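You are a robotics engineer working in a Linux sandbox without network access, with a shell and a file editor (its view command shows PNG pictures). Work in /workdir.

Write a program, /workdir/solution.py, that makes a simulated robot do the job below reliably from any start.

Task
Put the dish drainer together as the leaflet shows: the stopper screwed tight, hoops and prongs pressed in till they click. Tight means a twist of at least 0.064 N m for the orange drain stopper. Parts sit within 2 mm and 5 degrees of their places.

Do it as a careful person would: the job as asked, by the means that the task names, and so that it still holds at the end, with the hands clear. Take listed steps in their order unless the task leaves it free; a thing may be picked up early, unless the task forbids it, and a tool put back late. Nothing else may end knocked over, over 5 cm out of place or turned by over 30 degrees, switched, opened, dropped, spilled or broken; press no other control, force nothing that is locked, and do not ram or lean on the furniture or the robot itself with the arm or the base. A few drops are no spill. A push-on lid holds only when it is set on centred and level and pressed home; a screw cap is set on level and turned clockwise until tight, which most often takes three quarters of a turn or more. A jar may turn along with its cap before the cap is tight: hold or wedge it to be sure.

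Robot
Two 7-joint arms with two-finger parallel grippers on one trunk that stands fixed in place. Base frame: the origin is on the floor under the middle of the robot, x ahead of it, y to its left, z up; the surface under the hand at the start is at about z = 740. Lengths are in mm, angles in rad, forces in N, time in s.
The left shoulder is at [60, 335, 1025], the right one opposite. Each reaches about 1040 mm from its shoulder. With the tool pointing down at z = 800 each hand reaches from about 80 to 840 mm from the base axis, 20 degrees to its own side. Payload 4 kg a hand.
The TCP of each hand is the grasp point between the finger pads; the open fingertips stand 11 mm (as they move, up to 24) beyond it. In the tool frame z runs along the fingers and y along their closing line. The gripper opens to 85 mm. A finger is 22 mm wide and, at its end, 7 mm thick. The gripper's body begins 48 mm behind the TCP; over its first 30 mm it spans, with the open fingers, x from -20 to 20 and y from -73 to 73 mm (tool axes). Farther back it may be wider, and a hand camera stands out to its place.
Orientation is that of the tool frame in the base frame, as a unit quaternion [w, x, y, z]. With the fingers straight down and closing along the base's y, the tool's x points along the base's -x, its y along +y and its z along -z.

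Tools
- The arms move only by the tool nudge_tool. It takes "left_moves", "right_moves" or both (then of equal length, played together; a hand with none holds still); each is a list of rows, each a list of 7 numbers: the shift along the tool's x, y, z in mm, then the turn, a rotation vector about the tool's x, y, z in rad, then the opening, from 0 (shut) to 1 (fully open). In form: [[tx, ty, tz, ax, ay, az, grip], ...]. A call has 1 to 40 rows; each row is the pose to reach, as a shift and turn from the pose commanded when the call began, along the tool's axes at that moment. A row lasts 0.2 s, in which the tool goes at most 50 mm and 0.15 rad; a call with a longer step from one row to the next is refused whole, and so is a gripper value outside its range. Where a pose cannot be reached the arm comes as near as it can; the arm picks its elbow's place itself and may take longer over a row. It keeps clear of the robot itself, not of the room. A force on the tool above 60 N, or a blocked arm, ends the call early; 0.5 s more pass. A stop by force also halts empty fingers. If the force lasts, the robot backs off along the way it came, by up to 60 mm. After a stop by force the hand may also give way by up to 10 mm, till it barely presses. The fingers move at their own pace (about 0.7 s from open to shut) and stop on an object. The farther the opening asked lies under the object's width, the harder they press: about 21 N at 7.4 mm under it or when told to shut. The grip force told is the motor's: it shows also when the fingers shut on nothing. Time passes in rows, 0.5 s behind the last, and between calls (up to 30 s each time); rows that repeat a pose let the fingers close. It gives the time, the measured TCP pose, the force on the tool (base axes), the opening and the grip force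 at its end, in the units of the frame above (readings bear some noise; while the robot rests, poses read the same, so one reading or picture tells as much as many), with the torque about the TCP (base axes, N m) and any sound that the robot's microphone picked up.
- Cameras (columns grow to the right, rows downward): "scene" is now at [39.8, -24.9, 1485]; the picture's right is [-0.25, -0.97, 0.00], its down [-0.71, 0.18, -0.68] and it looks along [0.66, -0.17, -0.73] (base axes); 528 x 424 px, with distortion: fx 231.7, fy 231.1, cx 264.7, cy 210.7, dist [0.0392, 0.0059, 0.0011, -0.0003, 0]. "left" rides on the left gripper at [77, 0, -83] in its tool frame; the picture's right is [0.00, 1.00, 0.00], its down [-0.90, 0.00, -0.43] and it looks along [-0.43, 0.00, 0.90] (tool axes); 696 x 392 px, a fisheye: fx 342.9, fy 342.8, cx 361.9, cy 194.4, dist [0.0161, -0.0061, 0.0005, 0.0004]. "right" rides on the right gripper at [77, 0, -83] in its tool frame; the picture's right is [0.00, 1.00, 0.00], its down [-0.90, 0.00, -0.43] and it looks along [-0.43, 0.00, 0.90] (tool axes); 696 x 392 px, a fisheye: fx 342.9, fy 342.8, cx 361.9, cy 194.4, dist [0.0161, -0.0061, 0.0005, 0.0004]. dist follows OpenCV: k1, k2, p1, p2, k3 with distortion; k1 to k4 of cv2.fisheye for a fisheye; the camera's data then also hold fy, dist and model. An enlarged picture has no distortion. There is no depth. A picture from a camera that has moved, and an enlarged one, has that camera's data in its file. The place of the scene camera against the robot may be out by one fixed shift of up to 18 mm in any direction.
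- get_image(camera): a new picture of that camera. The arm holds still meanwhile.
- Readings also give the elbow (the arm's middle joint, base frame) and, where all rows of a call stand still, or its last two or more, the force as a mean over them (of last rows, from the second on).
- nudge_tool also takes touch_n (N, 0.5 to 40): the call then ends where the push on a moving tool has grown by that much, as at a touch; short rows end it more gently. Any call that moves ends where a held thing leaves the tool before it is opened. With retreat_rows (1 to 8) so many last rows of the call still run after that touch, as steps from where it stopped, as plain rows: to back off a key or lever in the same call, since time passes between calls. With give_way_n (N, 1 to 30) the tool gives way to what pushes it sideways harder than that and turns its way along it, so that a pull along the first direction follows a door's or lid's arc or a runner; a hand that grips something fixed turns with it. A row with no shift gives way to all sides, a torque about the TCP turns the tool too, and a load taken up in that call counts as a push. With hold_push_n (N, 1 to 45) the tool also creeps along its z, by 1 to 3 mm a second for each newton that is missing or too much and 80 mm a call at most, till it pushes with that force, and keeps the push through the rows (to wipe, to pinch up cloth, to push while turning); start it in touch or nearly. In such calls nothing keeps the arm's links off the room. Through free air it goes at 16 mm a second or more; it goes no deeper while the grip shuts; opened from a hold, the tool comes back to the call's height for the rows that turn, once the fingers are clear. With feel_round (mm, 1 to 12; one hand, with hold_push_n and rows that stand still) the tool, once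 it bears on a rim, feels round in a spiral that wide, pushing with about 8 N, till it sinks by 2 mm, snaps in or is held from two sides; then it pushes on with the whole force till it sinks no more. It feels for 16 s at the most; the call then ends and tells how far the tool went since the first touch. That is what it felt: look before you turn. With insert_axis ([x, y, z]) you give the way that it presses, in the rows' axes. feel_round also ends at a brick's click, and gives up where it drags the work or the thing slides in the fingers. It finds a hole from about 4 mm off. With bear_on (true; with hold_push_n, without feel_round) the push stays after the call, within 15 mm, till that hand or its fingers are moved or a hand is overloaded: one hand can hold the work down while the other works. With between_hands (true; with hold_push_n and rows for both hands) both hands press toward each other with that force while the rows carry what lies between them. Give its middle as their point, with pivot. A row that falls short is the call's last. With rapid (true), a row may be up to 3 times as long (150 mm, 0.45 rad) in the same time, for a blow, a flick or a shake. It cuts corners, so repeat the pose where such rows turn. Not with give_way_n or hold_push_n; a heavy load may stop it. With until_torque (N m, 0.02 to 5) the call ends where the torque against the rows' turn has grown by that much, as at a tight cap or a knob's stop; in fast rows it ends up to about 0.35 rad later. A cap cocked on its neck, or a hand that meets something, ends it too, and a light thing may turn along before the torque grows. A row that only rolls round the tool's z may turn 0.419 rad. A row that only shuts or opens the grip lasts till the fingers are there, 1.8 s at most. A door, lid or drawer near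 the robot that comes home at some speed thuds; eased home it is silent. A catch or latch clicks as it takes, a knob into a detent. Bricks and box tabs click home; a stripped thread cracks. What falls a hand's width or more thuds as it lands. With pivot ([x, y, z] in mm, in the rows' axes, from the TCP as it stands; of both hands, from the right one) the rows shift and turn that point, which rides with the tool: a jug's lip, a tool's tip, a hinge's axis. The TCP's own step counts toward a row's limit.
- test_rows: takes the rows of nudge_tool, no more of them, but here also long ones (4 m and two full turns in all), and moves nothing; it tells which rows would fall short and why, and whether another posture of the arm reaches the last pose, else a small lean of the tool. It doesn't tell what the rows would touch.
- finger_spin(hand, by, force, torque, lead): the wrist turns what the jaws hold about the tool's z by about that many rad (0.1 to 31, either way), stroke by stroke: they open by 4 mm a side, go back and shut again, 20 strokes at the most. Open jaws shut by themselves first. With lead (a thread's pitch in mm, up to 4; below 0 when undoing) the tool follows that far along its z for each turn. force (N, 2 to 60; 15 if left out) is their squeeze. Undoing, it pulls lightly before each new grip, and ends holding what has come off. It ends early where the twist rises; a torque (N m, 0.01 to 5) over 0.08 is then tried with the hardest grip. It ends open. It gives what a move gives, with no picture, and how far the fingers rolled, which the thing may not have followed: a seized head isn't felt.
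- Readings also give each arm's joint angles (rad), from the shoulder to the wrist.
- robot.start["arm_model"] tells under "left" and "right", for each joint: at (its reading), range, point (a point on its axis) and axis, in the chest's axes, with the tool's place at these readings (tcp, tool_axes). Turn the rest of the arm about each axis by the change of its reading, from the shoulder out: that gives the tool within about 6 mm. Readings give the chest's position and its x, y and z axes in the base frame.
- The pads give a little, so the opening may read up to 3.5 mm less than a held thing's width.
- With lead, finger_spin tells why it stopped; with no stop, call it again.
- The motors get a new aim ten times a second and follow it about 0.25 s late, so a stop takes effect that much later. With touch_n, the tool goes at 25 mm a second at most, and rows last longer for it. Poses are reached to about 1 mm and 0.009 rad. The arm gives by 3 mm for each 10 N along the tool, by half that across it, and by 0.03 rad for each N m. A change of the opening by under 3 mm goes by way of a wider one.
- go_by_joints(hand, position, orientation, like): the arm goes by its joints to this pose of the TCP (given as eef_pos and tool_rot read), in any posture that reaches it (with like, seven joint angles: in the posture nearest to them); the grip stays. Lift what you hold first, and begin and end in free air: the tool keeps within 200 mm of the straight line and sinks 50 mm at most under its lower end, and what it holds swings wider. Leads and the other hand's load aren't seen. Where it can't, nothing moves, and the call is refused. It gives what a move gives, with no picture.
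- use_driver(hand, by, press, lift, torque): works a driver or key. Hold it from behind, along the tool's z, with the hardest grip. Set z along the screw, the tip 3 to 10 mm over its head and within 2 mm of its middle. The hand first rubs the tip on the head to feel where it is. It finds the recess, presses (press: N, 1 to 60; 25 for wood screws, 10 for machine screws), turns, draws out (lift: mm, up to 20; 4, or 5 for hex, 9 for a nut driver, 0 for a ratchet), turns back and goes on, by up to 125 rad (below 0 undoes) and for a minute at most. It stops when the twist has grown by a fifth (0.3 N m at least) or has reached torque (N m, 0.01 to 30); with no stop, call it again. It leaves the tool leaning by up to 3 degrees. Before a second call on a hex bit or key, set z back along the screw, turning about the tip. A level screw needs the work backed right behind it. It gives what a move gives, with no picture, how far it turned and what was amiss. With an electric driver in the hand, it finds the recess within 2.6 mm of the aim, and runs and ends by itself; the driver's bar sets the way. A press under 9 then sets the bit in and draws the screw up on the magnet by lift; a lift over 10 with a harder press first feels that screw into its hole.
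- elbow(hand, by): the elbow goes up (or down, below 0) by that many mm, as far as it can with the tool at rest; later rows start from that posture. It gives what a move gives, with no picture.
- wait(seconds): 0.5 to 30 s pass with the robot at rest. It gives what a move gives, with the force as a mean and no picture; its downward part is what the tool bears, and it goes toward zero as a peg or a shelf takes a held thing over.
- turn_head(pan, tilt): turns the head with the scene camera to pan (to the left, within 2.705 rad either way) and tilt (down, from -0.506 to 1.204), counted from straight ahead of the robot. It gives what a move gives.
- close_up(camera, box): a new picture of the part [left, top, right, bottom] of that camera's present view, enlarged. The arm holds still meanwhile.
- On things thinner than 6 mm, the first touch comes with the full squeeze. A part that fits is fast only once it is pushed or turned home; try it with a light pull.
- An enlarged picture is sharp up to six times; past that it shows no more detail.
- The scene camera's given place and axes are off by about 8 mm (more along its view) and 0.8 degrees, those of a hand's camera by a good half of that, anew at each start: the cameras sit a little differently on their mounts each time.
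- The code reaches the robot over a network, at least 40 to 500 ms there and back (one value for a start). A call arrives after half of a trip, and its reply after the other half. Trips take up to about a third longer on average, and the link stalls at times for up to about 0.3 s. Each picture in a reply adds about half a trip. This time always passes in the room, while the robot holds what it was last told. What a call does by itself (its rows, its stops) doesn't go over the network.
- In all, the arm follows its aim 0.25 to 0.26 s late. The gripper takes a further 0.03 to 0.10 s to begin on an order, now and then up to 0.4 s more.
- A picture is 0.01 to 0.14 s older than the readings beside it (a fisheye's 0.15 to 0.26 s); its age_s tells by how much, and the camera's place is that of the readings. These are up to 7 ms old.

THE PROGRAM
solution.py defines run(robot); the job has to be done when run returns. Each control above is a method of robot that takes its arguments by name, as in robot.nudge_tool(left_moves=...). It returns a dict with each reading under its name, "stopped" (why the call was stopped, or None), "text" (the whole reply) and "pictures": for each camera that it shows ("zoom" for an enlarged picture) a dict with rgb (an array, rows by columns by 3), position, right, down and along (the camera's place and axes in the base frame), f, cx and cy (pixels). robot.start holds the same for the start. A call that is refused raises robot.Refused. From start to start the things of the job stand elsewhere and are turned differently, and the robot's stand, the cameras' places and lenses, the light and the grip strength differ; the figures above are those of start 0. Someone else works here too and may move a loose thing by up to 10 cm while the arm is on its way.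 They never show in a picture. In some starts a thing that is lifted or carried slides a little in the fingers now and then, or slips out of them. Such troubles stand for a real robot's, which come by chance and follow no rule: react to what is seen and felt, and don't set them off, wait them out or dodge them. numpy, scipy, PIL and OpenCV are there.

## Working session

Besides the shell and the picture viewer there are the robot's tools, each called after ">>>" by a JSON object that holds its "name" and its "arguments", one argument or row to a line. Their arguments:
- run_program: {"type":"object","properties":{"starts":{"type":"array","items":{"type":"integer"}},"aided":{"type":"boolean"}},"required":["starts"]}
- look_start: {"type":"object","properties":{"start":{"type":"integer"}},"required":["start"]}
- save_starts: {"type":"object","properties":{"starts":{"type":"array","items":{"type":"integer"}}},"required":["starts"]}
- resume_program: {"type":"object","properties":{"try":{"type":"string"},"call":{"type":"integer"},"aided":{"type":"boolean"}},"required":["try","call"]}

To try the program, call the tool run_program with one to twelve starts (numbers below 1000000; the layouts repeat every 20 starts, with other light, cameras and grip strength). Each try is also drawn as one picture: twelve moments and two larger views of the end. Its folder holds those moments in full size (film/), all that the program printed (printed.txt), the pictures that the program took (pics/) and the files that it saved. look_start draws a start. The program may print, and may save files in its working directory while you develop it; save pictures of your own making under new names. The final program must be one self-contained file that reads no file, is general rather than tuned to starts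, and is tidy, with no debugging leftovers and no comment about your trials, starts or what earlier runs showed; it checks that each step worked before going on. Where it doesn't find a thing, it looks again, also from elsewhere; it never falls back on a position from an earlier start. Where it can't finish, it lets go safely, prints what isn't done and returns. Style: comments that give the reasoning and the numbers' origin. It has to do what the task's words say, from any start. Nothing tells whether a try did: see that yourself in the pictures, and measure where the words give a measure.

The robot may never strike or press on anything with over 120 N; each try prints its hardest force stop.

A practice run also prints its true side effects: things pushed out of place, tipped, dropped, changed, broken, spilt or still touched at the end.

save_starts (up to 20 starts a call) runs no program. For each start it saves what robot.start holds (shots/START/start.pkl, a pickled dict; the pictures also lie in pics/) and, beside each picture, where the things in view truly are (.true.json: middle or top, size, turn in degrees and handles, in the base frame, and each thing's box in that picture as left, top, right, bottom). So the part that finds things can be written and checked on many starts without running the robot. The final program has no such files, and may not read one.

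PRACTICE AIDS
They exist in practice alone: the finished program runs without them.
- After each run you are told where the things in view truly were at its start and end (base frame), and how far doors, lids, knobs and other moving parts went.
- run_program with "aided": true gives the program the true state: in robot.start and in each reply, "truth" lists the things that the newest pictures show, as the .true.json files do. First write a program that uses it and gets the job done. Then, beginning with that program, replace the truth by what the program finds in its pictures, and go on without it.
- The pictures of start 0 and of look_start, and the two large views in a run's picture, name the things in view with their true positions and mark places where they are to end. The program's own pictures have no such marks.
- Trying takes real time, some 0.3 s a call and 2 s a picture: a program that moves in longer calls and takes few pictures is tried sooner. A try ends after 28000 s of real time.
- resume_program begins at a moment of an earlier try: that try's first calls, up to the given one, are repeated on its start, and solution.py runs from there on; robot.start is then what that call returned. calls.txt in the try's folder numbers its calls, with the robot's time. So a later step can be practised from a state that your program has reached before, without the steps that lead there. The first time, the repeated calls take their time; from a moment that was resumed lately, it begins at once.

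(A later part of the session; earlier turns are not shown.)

```bash
cd /workdir; ls dev; wc -l dev/p[0-9]_*.py; cat dev/build.sh; cat dev/debug.py; cat dev/mode_drop.py
```

```text
ba.pkl
ba.py
base0.py
build.sh
cal.pkl
cal3.pkl
collect.py
debug.py
drops.pkl
dropsim.py
held.py
lib.py
mode_drop.py
mode_survey.py
mont.py
off.py
old_collect_solution.py
p1_core.py
p2_vision.py
p3_find.py
p4_arm.py
p5_plan.py
p6_job.py
poses.pkl
rec.py
samples.pkl
sub.py
t1.py
t10.py
t11.py
t12.py
t2.py
t20.py
t21.py
t22.py
t23.py
t24.py
t25.py
t26.py
t27.py
t3.py
t30.py
t31.py
t32.py
t33.py
t34.py
t35.py
t36.py
t4.py
t40.py
t41.py
t42.py
t43.py
t44.py
t45.py
t46.py
t47.py
t5.py
t50.py
t51.py
t52.py
t53.py
t54.py
t55.py
t56.py
t57.py
t58.py
t59.py
t6.py
t60.py
t61.py
t7.py
t8.py
t9.py
v1.py
v2.py
   264 dev/p1_core.py
   375 dev/p2_vision.py
   247 dev/p3_find.py
   218 dev/p4_arm.py
   308 dev/p5_plan.py
   663 dev/p6_job.py
  2075 total
#!/bin/bash
# build.sh        -> the final program;  build.sh FILE.. -> with dev files appended
cd /workdir/dev; cat p[0-9]_*.py "$@" > ../solution.py; python3 -c "import ast;ast.parse(open('../solution.py').read())" && wc -l ../solution.py


# ======== dev only
import resource, pickle, time as _time, traceback, builtins
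_LOG = open('log.txt', 'w')
_STATE = dict(t=0.0, pic=0, truth={}, rec=[], depth=0, calls=0)
def log(*a):
    builtins.print(f'[{_STATE["calls"]:4d} {_STATE["t"]:6.1f}]', *a, file=_LOG, flush=True)
def print(*a):
    log('PRINT', *a)
    if not str(a[0]).startswith('  '): builtins.print(f'[{_STATE["calls"]} {_STATE["t"]:.0f}s]', *a)
def _p(T, m=None):
    c = T[:3, 3] if m is None else apply(T, m.centre)
    return f'{np.round(c, 1).tolist()} tilt {angle(T[:3, 2], Z if m else -Z) / DEG:.1f} yaw {(yaw_of(T) if m else yaw_of(inv(swing(-Z, T[:3, 2])) @ T @ DOWN)) / DEG:.1f}'
def read_pose(reply, side):
    w, x, y, z = reply[side + '_tool_rot']
    return pose(Rotation.from_quat([x, y, z, w]).as_matrix(), reply[side + '_eef_pos'])
def _truth(m, T):
    c = apply(T, m.centre); best = None
    for t in _STATE['truth']:
        if m.name in t['name'] and 'board' not in t['name'] and (best is None or np.linalg.norm(c - t['centre']) < np.linalg.norm(c - best['centre'])): best = t
    return '' if best is None else f' | err {np.round(c - best["centre"], 1).tolist()} true tilt {best.get("tilt")} yaw {best.get("yaw")}'
class _Proxy:
    def __init__(self, robot):
        self._r = robot; self.start = robot.start; self.Refused = robot.Refused
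    def __getattr__(self, name):
        f = getattr(self._r, name)
        def g(**k):
            o = f(**k); _STATE['calls'] += 1
            if 'truth' in o and o.get('pictures'):
                _STATE['truth'] = o['truth'] or []; _STATE['rec'].append(dict(truth=_STATE['truth'], call=_STATE['calls']))
            for p in o.get('pictures', {}).values():
                p['call'] = _STATE['calls']
            if 't' in o:
                _STATE['t'] = o['t']
            if 'right_eef_pos' in o and name != 'wait':
                sd = 'left' if 'left_moves' in k else 'right'
                opts = {a: b for a, b in k.items() if 'moves' not in a and a != 'insert_axis'}
                heard = [l for l in o['text'].split('\n') if l.startswith('heard') or l.startswith('felt') or 'short' in l]
                log('    ', name[:5], len(k.get(sd + '_moves', [])), opts or '', sd[0].upper(), _p(read_pose(o, sd)), 'F', o[sd + '_wrist_force'], 'gap', o[sd + '_finger_gap'], 'q', np.round(o[sd + '_joint angles'], 1).tolist(), (o['stopped'] or '').replace(' (right hand)', '').replace('; the commanded pose is now the measured one', '').replace('the force on the tool changed by as much as was asked', 'TOUCH')[:150], heard or '')
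            return o
        return g
_shot_init = Shot.__init__
def _init(self, picture, gap, *a):
    _shot_init(self, picture, gap, *a); self.call = picture.get('call', 0)
Shot.__init__ = _init
_refine = refine
def refine(model, T, shots, sigma, reaches, others=(), axes=np.eye(4), centre=None):
    P, q = _refine(model, T, shots, sigma, reaches, others, axes, centre)
    if not _STATE['depth']:
        log('  fit', model.name, 'pics', [s.call for s in shots], 'q %.2f' % q, 'moved %.1f' % np.linalg.norm(apply(P - T, model.corners), axis=1).max(), _p(P, model), _truth(model, P))
        _STATE['rec'].append(dict(model=model.name, T=T, P=P, q=q, sigma=sigma, reaches=reaches, axes=axes, centre=centre, others=[(m.name, U) for m, U in others],
                                  shots=[(s.call, s.gap, inv(s.given) @ s.frame, s.tint) for s in shots]))
    return P, q
_find_parts = find_parts
def find_parts(model, count, shots, low, high, known, plan, guesses, anywhere=True):
    _STATE['depth'] += 1; t = _time.process_time()
    F = _find_parts(model, count, shots, low, high, known, plan, guesses, anywhere); _STATE['depth'] -= 1
    if count: log('find' if anywhere else 'stands', model.name, len(F), 'of', count, 'pics', [s.call for s in shots][-3:], '%.1fs' % (_time.process_time() - t), 'rss', resource.getrusage(resource.RUSAGE_SELF).ru_maxrss // 1024)
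    for f in F: log('     ', _p(f.pose, model), _truth(model, f.pose) if len(shots) < 4 else '')
    _STATE['rec'].append(dict(find=model.name, count=count, low=low, high=high, others=[(m.name, U) for m, U in known], found=[f.pose for f in F], anywhere=anywhere, guesses=guesses,
                              shots=[(s.call, s.gap, inv(s.given) @ s.frame, s.tint) for s in shots]))
    return F
_calibrate = calibrate
def calibrate(T, shots):
    r = _calibrate(T, shots); log('calibrate', np.round(r[0][:3, 3], 1), np.round(rotvec(r[0]), 4), _p(r[1], BASE), np.round(r[2], 2), _truth(BASE, r[1])); return r
_plan_pick = plan_pick
def plan_pick(scene, part, onward, now):
    t = _time.process_time(); r = _plan_pick(scene, part, onward, now)
    log('plan', part.model.name, _p(part.pose, part.model), getattr(onward, 'func', onward).__name__, '%.1fs' % (_time.process_time() - t), None if r is None else f'grasp {np.round(r[0].tool[:3, 3], 1).tolist()} tilt {angle(r[0].tool[:3, 2], -Z) / DEG:.0f} cost {r[0].cost:.2f} pick {r[1].cost:.2f} gap {r[1].gap}')
    return r
for _n in ('survey', 'find_base', 'study', 'take', 'deliver', 'insert', 'fasten', 'put_down', 'screw', 'look_again', 'install', 'finish', 'regrip', 'in_place', 'hand_over', 'take_from_vice'):
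    if hasattr(Job, _n):
        def _wrap(f, n):
            def g(self, *a, **k):
                log('==', n, self.step.model.name if len(self.scene.fitted) < 13 else ''); return f(self, *a, **k)
            return g
        setattr(Job, _n, _wrap(getattr(Job, _n), _n))
_track_held = Job.track_held
def _th(self, shots):
    _track_held(self, shots)
    self.gripped, self.width = inv(self.grasp.tool), self.grasp.width
    m = self.held.model; tool = shots[0].tool; c = apply(tool @ self.held.pose, m.centre)
    ts = [t for t in _STATE['truth'] if m.name in t['name'] and 'board' not in t['name']]
    t = min(ts, key=lambda t: np.linalg.norm(c - t['centre'])) if ts else None
    if t:
        e = apply(inv(tool), t['centre']); P = tool @ self.gripped
        log('  HELD', m.name, 'true-gripped', np.round(e - apply(self.gripped, m.centre), 1).tolist(), 'true-est', np.round(e - apply(self.held.pose, m.centre), 1).tolist(), 'tilt true', t.get('tilt'), 'gripped %.1f est %.1f' % (angle(P[:3, 2], Z) / DEG, angle((tool @ self.held.pose)[:3, 2], Z) / DEG))
    _STATE['rec'].append(dict(held=m.name, gripped=self.gripped, est=self.held.pose, width=self.width, true=t, others=[(k.name, U) for k, U in self.scene.parts()], shots=[(s.call, s.gap, inv(s.given) @ s.frame, s.tint) for s in shots]))
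Job.track_held = _th
_survey = Job.survey
def _sv(self, wide):
    _survey(self, wide); _STATE['rec'].append(dict(base=self.scene.base))
    for b in self.scene.obstacles: log('board', b.model.name, _p(b.pose, b.model))
Job.survey = _sv
_run = run
def run(robot):
    try: _run(_Proxy(robot))
    except Exception: log(traceback.format_exc()); builtins.print(traceback.format_exc()[-1500:])
    finally: pickle.dump(_STATE['rec'], open('rec.pkl', 'wb')); log('END')
# ======== dev only: drop parts on the way, to practise the recovery
import os, re
_N = int((re.findall(r'start(\d+)', os.getcwd()) or ['-1'])[-1])
log('cwd', os.getcwd(), _N)
DROPS = {66: ((1, 5), 2), 67: ((5, 1), 2), 69: ((11, 12), 2), 70: ((5, 6, 7), 3), 71: ((1, 2, 0), 3)}
_TMAX = 1300
if _N in DROPS:
    ORDER, LAST = DROPS[_N]
    STEPS[:] = [STEPS[k] for k in ORDER] + [s for k, s in enumerate(STEPS) if k not in ORDER]
    _dropped = set()
    _insert = Job.insert
    def _ins(self, place):
        k = len(self.scene.fitted)
        if k not in _dropped and not (self.held.model is HOLDER and _N % 2):
            _dropped.add(k)
            rng = np.random.default_rng(_N + k)
            way = (place @ inv(self.held.pose) - self.arm.tool)[:3, 3] * (1, 1, 0)
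            self.travel(shift(rng.uniform(0, 1) * way) @ self.arm.tool)
            self.travel(hand_pose(self.arm.tool[:3, 3], 0.5 * unit(rng.normal(size=2) + (-1, -0.5)), 0) @ turn(Z * -yaw_of(inv(swing(-Z, self.arm.tool[:3, 2])) @ self.arm.tool @ DOWN)))
            self.arm.opening = self.grasp.width + 8
            log('DROP', self.held.model.name)
            self.arm.move(shift(25 * unit(way)) @ self.arm.tool, step=12)
            self.arm.open_to(0); self.check_grip()
        return _insert(self, place)
    Job.insert = _ins
    _take = Job.take
    def _tk(self):
        sc = self.scene; m = self.step.model
        hide = [p for p in sc.loose if p.model is m and upright(p.pose)]
        if len(hide) == sum(p.model is m for p in sc.loose): hide = []
        sc.loose = [p for p in sc.loose if not any(p is h for h in hide)]; n = len(sc.obstacles); sc.obstacles += hide
        try: return _take(self)
        finally: del sc.obstacles[n:]; sc.loose += hide
    Job.take = _tk
    _install = Job.install
    Job.install = lambda self: len(self.scene.fitted) < LAST and _install(self)
_again = Job.look_again
def _la(self, wide):
    if _STATE['t'] > _TMAX: raise KeyError('time')
    return _again(self, wide)
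Job.look_again = _la
```

```bash
cd /workdir; cat dev/p1_core.py
```

```text
"""Put the dish drainer together in the leaflet's order: stopper, four prongs, six hoops,
cutlery holder, divider.

The right hand does all the work; the left one is parked.  Every thing is a small solid model
that is fitted to the edges in the hand camera's pictures.  The camera is first calibrated on
the drainer base.  Each part is then looked at just before it is gripped, and again, together
with its socket, just before it goes in, so a thing that was moved or that slid in the fingers
is noticed.  Lengths are in mm, angles in rad, forces in N; a pose is a 4 x 4 matrix.
"""
import itertools
import math
from collections import namedtuple
from functools import partial

import cv2
import numpy as np
from scipy.ndimage import label
from scipy.spatial import ConvexHull, cKDTree
from scipy.spatial.transform import Rotation

# ---------------------------------------------------------------------------- poses

X, Y, Z = np.eye(3)
DEG = math.pi / 180


def unit(v):
    v = np.asarray(v, float)
    return v / np.maximum(np.linalg.norm(v, axis=-1, keepdims=True), 1e-9)


def pose(rotation=np.eye(3), position=(0, 0, 0)):
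    T = np.eye(4)
    T[:3, :3], T[:3, 3] = rotation, position
    return T


def shift(*v):
    return pose(position=np.ravel(v))


def up(height):
    return shift(0, 0, height)


def turn(vector):
    return pose(cv2.Rodrigues(np.asarray(vector, float))[0])


def inv(T):
    return pose(T[:3, :3].T, -T[:3, :3].T @ T[:3, 3])


def apply(T, points):
    return np.asarray(points, float) @ T[:3, :3].T + T[:3, 3]


def rotvec(T):
    return Rotation.from_matrix(T[:3, :3]).as_rotvec()


def angle(a, b):
    return math.acos(np.clip(unit(a) @ unit(b), -1, 1))


def yaw_of(T):
    return math.atan2(T[1, 0], T[0, 0])


def nudged(T, step, centre=(0, 0, 0)):
    """T shifted by step[:3] and turned by step[3:6] about its own point `centre` (outer axes)."""
    c = apply(T, centre)
    return shift(c + step[:3]) @ turn(step[3:6]) @ shift(-c) @ T


def swing(a, b):
    """The least turn that takes direction a to direction b."""
    axis = np.cross(a, b)
    if np.linalg.norm(axis) < 1e-9:
        axis = np.cross(a, Y if abs(unit(a)[1]) < 0.9 else X)
    return turn(unit(axis) * angle(a, b))


# ---------------------------------------------------------------------------- solid models
# Overall sizes and the details were measured on enlarged pictures of the parts.  A model is a
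# union of convex pieces, each given by its corners; z = 0 is the foot of the upright part.

def block(x, y, z):
    return np.array(list(itertools.product(x, y, z)), float)


def circle(radius, z=0.0, n=20):
    a = np.arange(n) * 2 * math.pi / n
    return np.stack([radius * np.cos(a), radius * np.sin(a), np.full(n, float(z))], 1)


def lathe(*profile, at=(0, 0, 0)):
    """A round piece through the (height, radius) pairs."""
    return np.vstack([circle(r, z) for z, r in profile]) + at


def plate(half_thickness, *outline):
    """A flat piece in the x-z plane through the (height, half width) pairs."""
    return np.vstack([block((-w, w), (-half_thickness, half_thickness), (z,)) for z, w in outline])


def hoop_pieces():
    """8 mm wire in the x-z plane: legs 80 apart with collars and pegs, bends of radius 22."""
    pieces = []
    for side in (-1, 1):
        foot = (40 * side, 0, 0)
        pieces += [lathe((0, 2.7), (0.8, 3.5), (11, 3.5), at=foot),
                   lathe((11, 5.5), (14.6, 5.6), (16, 4.6), at=foot),
                   lathe((16, 4.08), (58, 4.08), at=foot)]
        bend = [apply(shift(18 * side, 0, 58) @ turn(-Y * side * a) @ shift(22 * side, 0, 0),
                      circle(4.08)) for a in np.linspace(0, math.pi / 2, 5)]
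        pieces += [np.vstack(pair) for pair in zip(bend, bend[1:])]
    bar = apply(shift(0, 0, 80) @ turn(Y * math.pi / 2), lathe((-18, 4.08), (18, 4.08)))
    return pieces + [bar]


def skin(pieces, spacing, out=0.0):
    """Points about `spacing` apart on the union of the pieces, or `out` mm outside it."""
    hulls = [ConvexHull(p) for p in pieces]
    points = []
    for hull in hulls:
        for corners, plane in zip(hull.points[hull.simplices], hull.equations):
            n = int(np.linalg.norm(corners - corners[[1, 2, 0]], axis=1).max() / spacing) + 1
            w = np.array([(i, j, n - i - j) for i in range(n + 1) for j in range(n + 1 - i)]) / n
            points.append(w @ corners + out * plane[:3])
    points = np.vstack(points)
    points = points[np.unique(np.floor(points / spacing), axis=0, return_index=True)[1]]
    for hull in hulls:
        height = (points @ hull.equations[:, :3].T + hull.equations[:, 3]).max(1)
        points = points[height > 0.7 * out - 0.3]
    return points


class Model:
    """A rigid thing: its name, the colour class that shows it and its convex pieces."""

    def __init__(self, name, colour, pieces, spacing=3.0, round_=False):
        self.name, self.colour, self.pieces, self.round = name, colour, pieces, round_
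        self.corners = np.vstack(pieces)
        self.centre = (self.corners.min(0) + self.corners.max(0)) / 2
        self.radius = np.linalg.norm(self.corners - self.centre, axis=1).max()
        self.skin = skin(pieces, spacing)
        # The turns about z that leave a part as it is.
        self.turns = [turn(Z * a) for a in np.arange(0, 360, 15 if round_ else 180) * DEG]

    def lowest(self, T):
        return apply(T, self.corners)[:, 2].min()

    def alike(self, T, near):
        """Of the poses that are the same as T, the one that is turned least from `near`."""
        M = inv(T) @ near
        a = math.atan2(M[1, 0] - M[0, 1], M[0, 0] + M[1, 1])
        return T @ turn(Z * (a if self.round else round(a / math.pi) * math.pi))

    def apart(self, A, B):
        """How far any point moves from pose A to pose B."""
        return np.linalg.norm(apply(self.alike(A, B) - B, self.corners), axis=1).max()


Thing = namedtuple('Thing', 'model pose')


def middle_of(thing):
    return apply(thing.pose, thing.model.centre)


STOPPER = Model('stopper', 'orange', [
    lathe((0, 5), (1, 5.8), (12, 5.8)), lathe((12, 12), (13.5, 12)),
    lathe((13.5, 11.8), (14.5, 12.8), (27, 12.8), (28, 11.8))], 2.0, True)
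PRONG = Model('prong', 'orange', [
    lathe((0, 5), (1, 6), (13, 6)), lathe((13, 8.55), (17, 8.6), (22, 7.2)),
    lathe((22, 7.2), (89, 6.1), (93.5, 4.8), (96, 2.6))], 3.0, True)
HOOP = Model('hoop', 'white', hoop_pieces())
HOLDER = Model('holder', 'white', [block((-24, 24), (-40, 40), (0, 72))], 4.0)
HOLDER.skin = HOLDER.skin[(HOLDER.skin[:, 2] < 71) | (abs(HOLDER.skin[:, :2]) > (21, 37)).any(1)]   # it is open
DIVIDER = Model('divider', 'orange', [
    plate(1.2, (0, 18.8), (4, 20.8), (66, 20.8), (70, 14)), plate(1.2, (70, 14), (88, 12))])

# The base, with x along its length and z = 0 on the table; the leaflet's "from above" has the
# hoops on the left, the prongs at the top (+y) and the holder's seat on the right (+x).
FLOOR = 5.0
HOOP_SOCKETS = [(-125.0 + 26 * i, y) for i in range(6) for y in (5.0, -75.0)]
PRONG_SOCKETS = [(x, 65.0) for x in (-111.0, -37.0, 37.0, 111.0)]
DRAIN = (43.0, -45.0)
SEAT = (108.0, -35.0)
HOOP_TOP, PRONG_TOP, DRAIN_TOP, SEAT_TOP = 16.6, 18.6, 17.6, 18.0
# Each socket: its place, the height of its top, its outer radius and its bore's radius.
SOCKETS = ([(p, HOOP_TOP, 6.65, 3.72) for p in HOOP_SOCKETS]
           + [(p, PRONG_TOP, 9.67, 6.2) for p in PRONG_SOCKETS] + [(DRAIN, DRAIN_TOP, 11.85, 6.45)])
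SEAT_INNER, SEAT_OUTER = (24.55, 40.6), (27.65, 43.65)


def walls(centre, inner, outer, top):
    """Four walls round a rectangle."""
    (a, b), (c, d) = inner, outer
    sides = [block((s * a, s * c), (-d, d), (0, top)) for s in (-1, 1)]
    sides += [block((-c, c), (s * b, s * d), (0, top)) for s in (-1, 1)]
    return [side + (*centre, 0) for side in sides]


BASE = Model('base', 'teal', [block((-150, 150), (-100, 100), (0, FLOOR))]
             + walls((0, 0), (146, 96), (150, 100), 22) + walls(SEAT, SEAT_INNER, SEAT_OUTER, SEAT_TOP)
             + [lathe((FLOOR, r), (top, r), at=(*p, 0)) for p, top, r, _ in SOCKETS], 4.0)

# What else stands on the table.  The boards are 9 thick and carry the parts in black stands.
BOARD = 9.0
HOOP_STANDS = [(-105.0 + 42 * i, 36.0) for i in range(6)]
LEG_STANDS = [(x, y + leg) for x, y in HOOP_STANDS for leg in (-40, 40)]
PRONG_STANDS = [(-90.0 + 60 * i, -60.0) for i in range(4)]
# black, bare: points that are on a stand, and beside one.  places: where parts stand on it.
Board = namedtuple('Board', 'model black bare places')
BOARDS = [
    Board(Model('hoop board', None, [block((-130, 130), (-95, 95), (0, BOARD))]
                + [lathe((BOARD, 7), (21, 7), at=(*p, 0)) for p in LEG_STANDS]
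                + [lathe((BOARD, 10), (21, 10), at=(*p, 0)) for p in PRONG_STANDS], 5.0),
          LEG_STANDS + PRONG_STANDS,
          [(x + 21, y) for x, y in LEG_STANDS] + [(x + 30, y - dy) for x, y in PRONG_STANDS for dy in (0, 22)],
          [Thing(HOOP, shift(*p, BOARD) @ turn(Z * math.pi / 2)) for p in HOOP_STANDS]
          + [Thing(PRONG, shift(*p, BOARD)) for p in PRONG_STANDS]),
    Board(Model('fittings board', None, [block((-80, 80), (-95, 95), (0, BOARD)),
                                         block((-61, -9), (-66, -54), (BOARD, 29)),
                                         lathe((BOARD, 11), (18, 11), at=(35, -60, 0))], 5.0),
          [(-55, -60), (-15, -60), (35, -68), (35, -52), (35, -60), (-35, -60)],
          [(8, -60), (-75, -60), (60, -60), (-35, -80), (-35, -40), (35, -85), (35, -35), (-105, -60)],
          [Thing(DIVIDER, shift(-35, -60, BOARD))])]


# ---------------------------------------------------------------------------- the gripper

FULL_OPENING = 85.0


def fingertip(gap):
    """How far the fingertips stand beyond the TCP: 11 when open, 24 when shut."""
    return 24.0 - 13.0 * (min(max(gap, 0.0), FULL_OPENING) / FULL_OPENING) ** 2.5


def finger_boxes(gap):
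    """The pads, their backs and the knuckles, as (x, y, z) ranges in the tool frame."""
    g, tip = gap / 2, fingertip(gap)
    one = [((-11, 11), (g, g + 7), (tip - 38, tip)),
           ((-8, 8), (g + 7, g + 14), (tip - 45, tip - 6.5)),
           ((-19, 19), (g, g + 34), (tip - 60, tip - 39))]
    return [box for x, y, z in one for box in ((x, y, z), (x, (-y[1], -y[0]), z))]


def hand_boxes(gap):
    """The whole hand as boxes, measured on side views of it."""
    w = 58 + 0.22 * gap
    return np.array(finger_boxes(gap) + [
        ((-20, 20), (-w, w), (-100, -48)),           # palm and linkage
        ((-39, 39), (-39, 39), (-150, -97)),         # motor housing
        ((-48, 48), (-55, 55), (-360, -150)),        # wrist
        ((38, 100), (-14, 14), (-126, -84)),         # camera on its stalk
        ((-56, -30), (-25, 25), (-123, -84)),        # box opposite the camera
        ((30, 81), (-48, 48), (-172, -135))], float)  # the wrist's sensor head


HAND_CORNERS = np.vstack([block(*box) for gap in (0, FULL_OPENING) for box in hand_boxes(gap)])
```

```bash
cd /workdir; cat dev/p4_arm.py dev/p5_plan.py | head -c 29000
```

```text
# ---------------------------------------------------------------------------- the arm
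# Link lengths and joint ranges are those of the right arm's arm_model, less a margin.

SHOULDER = np.array([60.0, -335.0, 1025.0])
UPPER_ARM, FOREARM, HAND = 420.8, 314.4, 309.5
REACH = 723.0           # from the shoulder to the wrist, with the elbow still bent by 0.35
JOINT_LOW = np.array([-2.0, 0.1, -2.9, 0.35, -2.6, 0.2, -2.85])
JOINT_HIGH = np.array([2.0, 2.1, 2.9, 2.4, 2.6, 1.95, 2.85])
DOWN = turn(Y * math.pi)
GIVE = np.array([0.15, 0.15, 0.3])      # mm per N, along the tool's axes
ROW_SHIFT, ROW_TURN = 45.0, 0.14      # a row may have 50 mm and 0.15 rad


def joints_for(T):
    """The joint angles that put the tool at T with the elbow up, or None if the arm is too short."""
    def frame(R, about_z, about_y):
        return R @ (turn(Z * about_z) @ turn(Y * about_y))[:3, :3]

    def polar(v):
        return math.atan2(v[1], v[0]), math.acos(np.clip(v[2], -1, 1))

    wrist = T[:3, 3] - HAND * T[:3, 2] - SHOULDER
    span = np.linalg.norm(wrist)
    if not UPPER_ARM - FOREARM < span < UPPER_ARM + FOREARM:
        return None
    u = wrist / span
    up = unit(Z - u * u[2])
    along = (UPPER_ARM ** 2 - FOREARM ** 2 + span ** 2) / (2 * span)
    elbow = along * u + math.sqrt(UPPER_ARM ** 2 - along ** 2) * up
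    q1, q2 = polar(elbow / UPPER_ARM)
    R = frame(np.eye(3), q1, q2)
    q3, q4 = polar(R.T @ unit(wrist - elbow))
    R = frame(R, q3, q4)
    q5, q6 = polar(R.T @ T[:3, 2])
    q7, _ = polar(-frame(R, q5, q6).T @ T[:3, 0])
    return np.array([q1, q2, -q3, q4, -q5, q6, -q7])


def reachable(T):
    q = joints_for(T)
    return q is not None and (q >= JOINT_LOW).all() and (q <= JOINT_HIGH).all()


def within_reach(T):
    """T, shifted level till the arm is neither stretched out nor folded up.

    With the wrist too near, the upper arm stands upright and joints 1 and 3 wind up."""
    wrist = T[:3, 3] - HAND * T[:3, 2] - SHOULDER
    out = math.hypot(*wrist[:2])
    allowed = np.clip(out, max(285, 170 + 0.57 * wrist[2]), math.sqrt(max(REACH ** 2 - wrist[2] ** 2, 0)))
    return shift((allowed - out) * unit(wrist * (1, 1, 0))) @ T


def hand_pose(position, lean, yaw):
    """Fingers down and turned by yaw (0: camera toward the robot); the wrist leans to (x, y)."""
    return shift(position) @ turn((-lean[1], lean[0], 0)) @ turn(Z * yaw) @ DOWN


def lean_of(T):
    return np.cross(rotvec(swing(-Z, T[:3, 2])), Z)[:2]


def mirrored(T):
    """The left arm is the right one's mirror image, so its moves are planned in the mirror."""
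    return T * np.outer((1, -1, 1, 1), (1, -1, 1, 1))


def wrapped(a):
    return (a + math.pi) % (2 * math.pi) - math.pi


def roll_of(T):
    """The angle of the wrist's last joint."""
    return joints_for(within_reach(T))[6]


def route(A, B, roll):
    """Poses from A to B.  The last joint, now at `roll`, turns evenly and so stays off its stops."""
    first, last = roll + wrapped(roll_of(A) - roll), roll_of(B)
    way, leaning = B[:3, 3] - A[:3, 3], lean_of(B) - lean_of(A)
    n = int(max(np.linalg.norm(way) / 36, (abs(last - first) + np.linalg.norm(leaning)) / 0.125)) + 1
    path = []
    for s in np.arange(1, n) / n:
        T = within_reach(hand_pose(A[:3, 3] + s * way, lean_of(A) + s * leaning, 0))
        path.append(T @ turn(Z * (roll_of(T) - first - s * (last - first))))
    return path + [B]


def rows_through(start, poses, grip, shift_limit=ROW_SHIFT, turn_limit=ROW_TURN):
    """Rows of nudge_tool for straight moves from start through the poses."""
    rows, last = [], start
    for T in poses:
        step = inv(last) @ T
        by, about = step[:3, 3], rotvec(step)
        n = int(max(np.linalg.norm(by) / shift_limit, np.linalg.norm(about) / turn_limit)) + 1
        for s in np.arange(1, n + 1) / n:
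            M = inv(start) @ last @ shift(s * by) @ turn(s * about)
            rows.append([*map(float, M[:3, 3]), *map(float, rotvec(M)), float(grip)])
        last = T
    return rows


class Arm:
    """One arm, with its camera."""

    def __init__(self, robot, side):
        self.robot, self.side, self.reply = robot, side, robot.start
        self.opening = FULL_OPENING
        self.bias = np.eye(4)       # from the TCP's reading to the place that the camera's data give
        self.lens, self.tint = np.eye(4), 1.0
        self.optics = Shot(robot.start['pictures'][side], FULL_OPENING)
        self.snaps = 0
        self.at_rest = True

    def call(self, control, **arguments):
        self.reply, self.at_rest = getattr(self.robot, control)(**arguments), control == 'wait'
        self.snaps += sum(line.count('snap') + line.count('click')
                          for line in self.reply['text'].split('\n') if line.startswith('heard'))
        return self.reply['stopped']

    @property
    def reading(self):
        w, x, y, z = self.reply[self.side + '_tool_rot']
        return pose(Rotation.from_quat([x, y, z, w]).as_matrix(), self.reply[self.side + '_eef_pos'])

    @property
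    def tool(self):
        return self.reading @ self.bias

    @property
    def gap(self):
        return self.reply[self.side + '_finger_gap']

    @property
    def force(self):
        return np.array(self.reply[self.side + '_wrist_force'], float)

    @property
    def joints(self):
        return np.array(self.reply[self.side + '_joint angles'], float)

    @property
    def roll(self):
        return self.joints[6]

    def play(self, rows, **options):
        return self.call('nudge_tool', **{self.side + '_moves': rows}, **options)

    def still(self, count):
        return [[0.0] * 6 + [self.opening / FULL_OPENING]] * count

    def move(self, *poses, step=ROW_SHIFT, **options):
        """Straight through the poses; returns why the move was stopped, or None."""
        poses = list(poses)
        while poses:
            # One call takes 40 rows; under half a turn its rotation vectors stay unambiguous.
            start, count = self.tool, 1
            while (count < len(poses) and np.linalg.norm(rotvec(inv(start) @ poses[count])) < 2.9
                   and len(rows_through(start, poses[:count + 1], 0, step)) < 39):
                count += 1
            rows = rows_through(start, poses[:count], self.opening / FULL_OPENING, step)
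            poses = poses[count - (len(rows) > 39):]
            stopped = self.play(rows[:39] + rows[:39][-1:], **options)
            if stopped:
                return stopped
        return None

    def miss(self, T):
        """How far the tool is from T, in mm; height counts half, and 0.016 rad count as 1 mm."""
        off = (self.tool - T)[:3, 3] * (1, 1, 0.5)
        return max(np.linalg.norm(off), 60 * np.linalg.norm(rotvec(inv(self.tool) @ T)))

    def settle(self, T, within=1.0):
        """The joints stick and slip by about 1 mm, so the aim is repeated till it is met."""
        for _ in range(3):
            if self.miss(T) > within:
                self.move(T, touch_n=8)

    def relax(self):
        """Give way to what presses on the tool, so that the arm doesn't spring when it lets go."""
        for _ in range(3):
            if np.linalg.norm(self.force) > 3:
                T = self.tool
                self.move(T @ shift(GIVE * (T[:3, :3].T @ self.force)))

    def open_to(self, gap):
        self.opening = float(np.clip(gap, 0, FULL_OPENING))
        self.play(self.still(2))

    def rest(self):
        """A picture is up to 0.26 s older than its readings, so the arm must have come to rest."""
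        if not self.at_rest:
            self.call('wait', seconds=0.5)

    def shot(self, picture):
        shot = Shot(picture, self.gap, self.lens, self.tint)
        self.bias = inv(self.reading) @ shot.tool
        return shot

    def picture(self):
        self.rest()
        return self.shot(self.robot.get_image(camera=self.side)['pictures'][self.side])

    def close_up(self, points, least=120):
        """An enlarged square picture that holds the points, at least `least` pixels of the view."""
        self.rest()
        uv = self.optics.pixels(apply(inv(self.tool @ MOUNT @ self.lens), points))
        size = np.array([self.optics.width, self.optics.height])
        side = int(np.clip(np.ptp(uv, axis=0).max() + 24, least, size.min()))
        corner = np.clip((uv.min(0) + uv.max(0) - side) / 2, 0, size - side).astype(int).tolist()
        reply = self.robot.close_up(camera=self.side, box=corner + [c + side for c in corner])
        return self.shot(reply['pictures']['zoom'])

    def look(self, points):
        """The whole view, and a close-up of the points."""
        return [self.picture(), self.close_up(points)]


# ---------------------------------------------------------------------------- the scene

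TABLE = 740.0       # from the task; the base's fitted pose gives it more exactly
TRAVEL = 128.0      # the hand and its load travel this high; a prong in its stand reaches 105


class Scene:
    """What is known to be where."""

    def __init__(self):
        self.base = None
        self.fitted = []        # the parts that are in place, with poses in the base's frame
        self.loose = []
        self.obstacles = []     # the boards, and the left hand while it holds a part
        self.plan = None        # the table as the last survey showed it
        self.headroom = TRAVEL

    @property
    def table(self):
        return TABLE if self.base is None else self.base[2, 3]

    def parts(self, without=None):
        return ([Thing(model, self.base @ T) for model, T in self.fitted]
                + [part for part in self.loose if part is not without])

    def replace(self, part, *by):
        self.loose = [other for other in self.loose if other is not part] + list(by)

    def points(self, without=None):
        """Points all over the things, in the order of their x."""
        things = [Thing(BASE, self.base), *self.obstacles, *self.parts(without)]
        points = np.vstack([apply(T, model.skin) for model, T in things])
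        return np.asfortranarray(points[np.argsort(points[:, 0])])

    def trespass(self, T):
        """How many mm the hand at T stands out toward the leaflet or the wall on the right.

        The leaflet leans back by 27 degrees, is 265 high, and may begin right behind the base."""
        x, y, z = (apply(T, HAND_CORNERS) - (0, 0, self.table)).T
        back = T[0, 3] + 40
        if self.base is not None:
            back = max(back, apply(self.base, BASE.corners)[:, 0].max() + 15)
        return max(((x - back - 0.5 * z) * (z < 290)).max(), min(T[1, 3] - 120, -680) - y.min(), 0)

    def strain(self, T):
        """The cost of a pose of the tool; infinite if the arm can't take it."""
        q = joints_for(T)
        wrist = T[:3, 3] - HAND * T[:3, 2]
        if q is None or wrist[0] < 170:     # that is where the trunk begins
            return math.inf
        room = min((q - JOINT_LOW).min(), (JOINT_HIGH - q).min())
        return math.inf if room < 0 else angle(T[:3, 2], -Z) ** 2 + max(0.3 - room, 0) + self.trespass(T) / 40

    def raised(self, T, load=(), height=None):
        """T, lifted till the hand and its load (points in the tool frame) are that high."""
        lowest = apply(T, np.vstack([HAND_CORNERS, *load]))[:, 2].min()
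        return shift(0, 0, max(self.table + (height or self.headroom) - lowest, 0)) @ T

    def free(self, T, gap, points, margin):
        """Whether the hand can come straight down to T without meeting the table or the points."""
        boxes = hand_boxes(gap)
        boxes += np.where(np.arange(len(boxes)) < 4, margin, margin + 3)[:, None, None] * np.array([-1, 1])
        up = np.where(abs(T[2, :3]) < 1e-6, 1e-6, T[2, :3])
        middles, spans = apply(T, boxes.mean(2)), np.ptp(boxes, axis=2) / 2 @ abs(T[:3, :3].T)
        if (middles - spans)[:, 2].min() < self.table - 1:
            return False
        for box, low, high in zip(boxes, middles - spans, middles + spans):
            near = points[slice(*np.searchsorted(points[:, 0], (low[0], high[0])))]
            near = near[(near[:, 1] > low[1]) & (near[:, 1] < high[1]) & (near[:, 2] > low[2])]
            # The heights of the hand at which each point is between each pair of the box's sides.
            heights = (apply(inv(T), near)[:, :, None] - box) / up[:, None]
            if (heights.max(2).min(1) > np.maximum(heights.min(2).max(1), 0)).any():
                return False
        return True

    def bare_poses(self, part, attitude):
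        """Poses of the part in that attitude, turned any way, on three bare spots near it."""
        plan, step, model = self.plan, 6.0, part.model
        grid = np.stack(np.meshgrid(np.arange(200, 700, step), np.arange(-750, 250, step), indexing='ij'), -1)
        wood = plan.at(plan.wood, grid) > 0.5
        taken = np.clip(((self.points()[:, :2] - grid[0, 0]) / step).astype(int), 0, np.array(wood.shape) - 1)
        wood[tuple(taken.T)] = wood[[0, -1]] = wood[:, [0, -1]] = False
        room = step * cv2.distanceTransform(wood.astype(np.uint8), cv2.DIST_L2, 5)
        roomy, spots = grid[room >= min(model.radius + 45, 0.9 * room.max())], []
        for spot in roomy[np.argsort(np.linalg.norm(roomy - middle_of(part)[:2], axis=1))]:
            if len(spots) < 3 and all(np.linalg.norm(spot - other) > 90 for other in spots):
                spots.append(spot)
        T = pose(attitude[:3, :3]) @ shift(-model.centre)
        return [shift(*spot, self.table - model.lowest(T)) @ turn(Z * yaw) @ T
                for spot in spots for yaw in np.arange(0, 360, 30) * DEG]


# ---------------------------------------------------------------------------- planning a grip

# tool: the tool's pose in the part's frame.  width: the part's, between the pads.
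Grasp = namedtuple('Grasp', 'tool width cost')
# Where the gripped point lies on the pad (across it, and from its tip), and that place's cost.
PAD_SPOTS = ((0, 14, 0.0), (0, 7, 0.2), (4, 5.5, 0.4), (-4, 5.5, 0.4), (0, 4, 0.5),
             (7, 4, 0.7), (-7, 4, 0.7), (0, 2, 1.0), (0, -1, 1.5))
FIRM = 0.65     # a slender part is pressed in only with a grasp that costs less than this


def grasps(point, closing, width, cost=0.0, toward=-Z, tilts=range(-165, 181, 15)):
    """Grasps of one point, with the hand turned from `toward` about the line along which it closes."""
    side = unit(np.cross(closing, toward))
    frame = pose(np.stack([side, closing, np.cross(side, closing)], 1), point)
    turned = [(frame @ turn(Y * tilt * DEG), cost + 0.5 * min(abs(tilt * DEG), 1)) for tilt in tilts]
    return [Grasp(T @ shift(-across, 0, depth - fingertip(width)), width, cost + extra)
            for T, cost in turned for across, depth, extra in PAD_SPOTS]


def endwise(point, width, cost):
    return grasps(point, Z, width, cost, X) + grasps(point, -Z, width, cost, X)


def by_cost(lists):
    return sorted(itertools.chain(*lists), key=lambda grasp: grasp.cost)


# The first point of each part is the one for a part that stands upright.
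GRASPS = {model: by_cost(lists) for model, lists in {
    STOPPER: [grasps((0, 0, 20.5), Y, 25.5), grasps((0, 0, 5), Y, 11.6, 0.7), endwise((0, 0, 14), 28, 1.0)],
    PRONG: [grasps((0, 0, 74), Y, 13), grasps((0, 0, 63), Y, 13.3, 0.1), grasps((0, 0, 85), Y, 12.8, 0.7)],
    HOOP: [grasps((0, 0, 80), Y, 8), grasps((40, 0, 39), X, 8, 0.7), grasps((-40, 0, 39), X, 8, 0.7),
           endwise((0, 0, 80), 8, 0.9)],
    HOLDER: [grasps((0, 0, 59), X, 48), grasps((0, 0, 36), X, 48, 0.5), endwise((22.7, 0, 36), 72, 1.0)],
    DIVIDER: [grasps((0, 0, 87), Y, 2.4), grasps((0, 0, 52), X, 41.6, 0.7)],
}.items()}


def round_about(axis):
    return apply(swing(Z, axis), circle(1.0, n=12)[:6])


# A part that has fallen among others is fished out by whatever can be reached: by one of these
# points, with the width there and the lines along which the fingers may close.
HANDLES = {
    STOPPER: [((0, 0, 20.5), 25.5, round_about(Z)), ((0, 0, 5), 11.6, round_about(Z))],
    PRONG: [((0, 0, z), width, round_about(Z))
            for z, width in ((2, 12), (16, 17), (34, 14), (48, 13.6), (63, 13.3), (77, 13), (90, 12))],
    HOOP: [((x, 0, z), 8, round_about(Z)) for x in (-40, 40) for z in (0, 27, 39, 51)]
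    + [((x, 0, 80), 8, round_about(X)) for x in (-12, 0, 12)]
    + [((math.copysign(18, a) + 22 * math.sin(a), 0, 58 + 22 * math.cos(a)), 10,
        round_about((math.cos(a), 0, -math.sin(a)))) for a in (-1.3, -0.8, -0.3, 0.3, 0.8, 1.3)],
    HOLDER: [((0, y, z), 48, [X]) for y in (-28, 0, 28) for z in (12, 36, 60)]
    + [((x, y, 36), 72, [Z]) for x in (-20, 20) for y in (-28, 0, 28)]
    + [((x, y, 70), 2.5, [X]) for x in (-22.7, 22.7) for y in (-22, 22)]       # by a wall, from inside and out
    + [((0, y, 70), 2.5, [Y]) for y in (-38.7, 38.7)],
    DIVIDER: [((0, 0, z), 41.6, [X]) for z in (10, 22, 34, 46, 58)]
    + [((x, 0, z), 2.4, [Y]) for x, z in [(0, 2), (0, 86), *itertools.product((-19, 19), (8, 34, 58))]]}


def fishing_grasps(model, T):
    """Grasps of a part at T by its handles, from above.  None of them is firm."""
    above = T[2, :3]
    return by_cost(grasps(point, way * line, width, 1 + abs(line @ above), -above, range(-45, 46, 15))
                   for point, width, lines in HANDLES[model] for line in lines if abs(line @ above) < 0.62
                   for way in (1, -1))


# pose: the part's, where the hand goes to.  gap: the opening on the way in or out.
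Stop = namedtuple('Stop', 'cost pose gap')


def turnings(model, T):
    """The poses in which the part looks as it does at T; a round one's begin with y level."""
    if model.round and abs(T[2, 2]) < 0.95:
        level = unit(np.cross(Z, T[:3, 2]))
        T = pose(np.stack([np.cross(level, T[:3, 2]), level, T[:3, 2]], 1), T[:3, 3])
    return [T @ S for S in model.turns]


def best_stop(scene, model, poses, points, gaps, grasp, now):
    """The cheapest of the part's poses at which the hand fits, with this grasp; or None.

    `gaps` are the openings to try, as room beside the part.  `now` is where the tool is."""
    options = []
    for P in poses:
        T = P @ grasp.tool
        if T[2, 2] < -0.45 and abs(T[2, 1]) < 0.62:     # leaning 63 degrees at most, closing about level
            cost = scene.strain(T)
            if cost < math.inf:
                top = scene.raised(T, [apply(inv(grasp.tool), model.corners)])
                short = np.linalg.norm(within_reach(top) - top)
                if short < 15:
                    options.append((cost + short / 30 + 0.02 * (1 - T[:3, 0] @ now[:3, 0]), P))
    found = []
    for cost, P in sorted(options, key=lambda option: option[0]):
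        if found and cost > min(stop.cost for stop in found):
            break
        T = P @ grasp.tool
        if scene.free(T, grasp.width, points, 1.0):
            for k, (room, margin) in enumerate(gaps):
                gap = min(grasp.width + 2 * room, FULL_OPENING)
                if scene.free(T, gap, points, margin):
                    found.append(Stop(cost + 0.25 * k, P, gap))
                    break
    return min(found, key=lambda stop: stop.cost, default=None)


# Room beside the part and margin to other things: ample if that can be had, else tight.
PICK_GAPS = ((8, 6.0), (8, 2.5), (4, 1.5), (2.2, 0.8))
DROP_GAPS = ((5, 5.0), (2.2, 0.8))


def plan_pick(scene, part, onward, now):
    """The cheapest (grasp, stop) to pick the part up; onward(grasp, now) gives its next stop.

    With no onward, the part is only to be fished out."""
    model, points = part.model, scene.points(without=part)
    poses, choice = (turnings(*part), GRASPS[model]) if onward else ([part.pose], fishing_grasps(*part))
    best, limit = None, math.inf
    for grasp in choice:
        if grasp.cost >= limit:
            break
        if hand_meets(apply(inv(grasp.tool), model.skin), grasp.width + 4):
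            continue
        pick = best_stop(scene, model, poses, points, PICK_GAPS, grasp, now)
        if pick and grasp.cost + pick.cost < limit:
            drop = onward(grasp, pick.pose @ grasp.tool) if onward else pick._replace(cost=0)
            if drop and grasp.cost + pick.cost + drop.cost < limit:
                best, limit = (grasp, pick), grasp.cost + pick.cost + drop.cost
    return best


def plan_drag(scene, part, random):
    """For a part that no grasp can reach: a pose in which the shut fingers bear on its top, and
    the level stroke that drags it toward the open; or None."""
    points, own = scene.points(without=part), apply(part.pose, part.model.skin)
    neighbours = cKDTree(points[points[:, 2] > own[:, 2].min() + 2])

    def crowding(stroke):
        """How much of the part runs into things, less the room round it; with some chance in it."""
        distances = neighbours.query(own[::4] + np.multiply.outer((0.3, 0.6, 1), stroke)[:, None] + 2 * Z)[0]
        return 300 * (distances < 2.5).mean() - distances[-1].clip(max=50).mean() + random.normal(0, 1.5)

    tips, poses = block((-11, 11), (-7, 7), (fingertip(0),)), []
    for spot in random.choice(own, 3000):
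        T = hand_pose((0, 0, 0), random.normal(0, 0.35, 2), random.uniform(0, 2 * math.pi))
        edge = sorted(apply(T, tips), key=lambda corner: corner[2])[:2]
        top = own[np.linalg.norm(own[:, :2] - spot[:2], axis=1) < 3, 2].max()
        T = shift(np.r_[spot[:2], top] - np.mean(edge, 0)) @ T
        if scene.free(T, 0, points, 1.0) and scene.free(up(4) @ T, 0, own, 0.0):
            # Near its middle the part follows best.
            poses.append((scene.strain(T) + np.linalg.norm(spot - own.mean(0)) / 60, T))
    for stroke in sorted(np.vstack([circle(28, n=12), circle(15, n=12)]), key=crowding):
        for cost, T in sorted(poses, key=lambda option: option[0])[:150]:
            if cost < math.inf and all(scene.free(shift(s * stroke) @ T, 0, points, 1.0) for s in (0.5, 1)):
                return T, stroke
    return None


def hand_meets(points, gap, margin=0.0):
    """Whether any of the points, given in the tool frame, is within the margin of the hand."""
    boxes, points = hand_boxes(gap), points[:, None]
    return ((points > boxes[:, :, 0] - margin) & (points < boxes[:, :, 1] + margin)).all(2).any()


# A slender part that lies flat can't be stood up on the table, so the left hand holds it upright
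# in the air, like a vice: level, from the left, by one of these (point, width)s.
VICE = np.array([400.0, 0.0, 215.0])    # the part's foot, over the table; the cameras hang 100 lower
VICE_HOLDS = {PRONG: [((0, 0, 34), 14.2)], HOOP: [((40, 0, 34), 8), ((-40, 0, 34), 8)], DIVIDER: [((0, 0, 18), 41.6)]}
VICE_ROOM = 30.0
LEFT_HAND = Model('left hand', None, [block(*box) for box in hand_boxes(40)], 8.0)


def vice_hold(scene, model, right):
    """The left tool's pose, away from the right tool's, and the part's width there."""
    foot = VICE + scene.table * Z
    point, width = max(VICE_HOLDS[model], key=lambda hold: np.linalg.norm(foot + hold[0] - right[:3, 3]))
    return pose(np.stack([-Z, X, -Y], 1), foot + point) @ shift(0, 0, 14 - fingertip(width)), width


def vice_stop(scene, model, grasp, _now):
    """The part's pose in the vice at which the right hand can offer it best; or None."""
    options, gap = [], min(grasp.width + 16, FULL_OPENING)
    for S in model.turns:
        P = shift(VICE + scene.table * Z) @ S
        T = P @ grasp.tool
        if scene.strain(T) < math.inf and np.linalg.norm(within_reach(scene.raised(T)) - T) < 5:
            left, _ = vice_hold(scene, model, T)
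            if not hand_meets(apply(inv(T) @ left, LEFT_HAND.skin), gap, 2.0):
                options.append(Stop(0.2 * (1 - T[1, 2]), P, gap))
    return min(options, key=lambda stop: stop.cost, default=None)


def view_pose(scene, point, roll, slant, distance, load):
    """A pose from which the camera sees the point, as near to that roll and slant as may be.

    The slant is the hand's lean toward the camera's side.  The point is seen 0.2 rad above the
    picture's middle, clear of the fingers, and so from 14 degrees more than the slant."""
    aim = apply(MOUNT, distance * np.array([0, -math.sin(0.2), math.cos(0.2)]))
    yaw = roll - math.pi + math.atan2(*(point - SHOULDER)[1::-1])
    best, limit = None, math.inf
    changes = itertools.product(np.arange(-5, 6) * 0.15, np.arange(-5, 6) * 0.15, (0, 0.4, -0.4, 0.8, -0.8))
    for change in sorted(changes, key=lambda c: math.hypot(c[0], c[1], c[2] / 2)):
        cost = 4 * math.hypot(change[0], change[1], change[2] / 2)
        if cost > limit:
            break
        lean = change[:2] - slant * np.array([math.cos(yaw + change[2]), math.sin(yaw + change[2])])
        if np.linalg.norm(lean) < 0.9:
            T = scene.raised(hand_pose(point, lean, yaw + change[2]) @ shift(-aim), load)
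            cost += scene.strain(T) + np.linalg.norm(within_reach(T) - T) / 30
            if cost < limit and abs(roll_of(T) - roll) < 1.6:
                best, limit = T, cost
    return best
```

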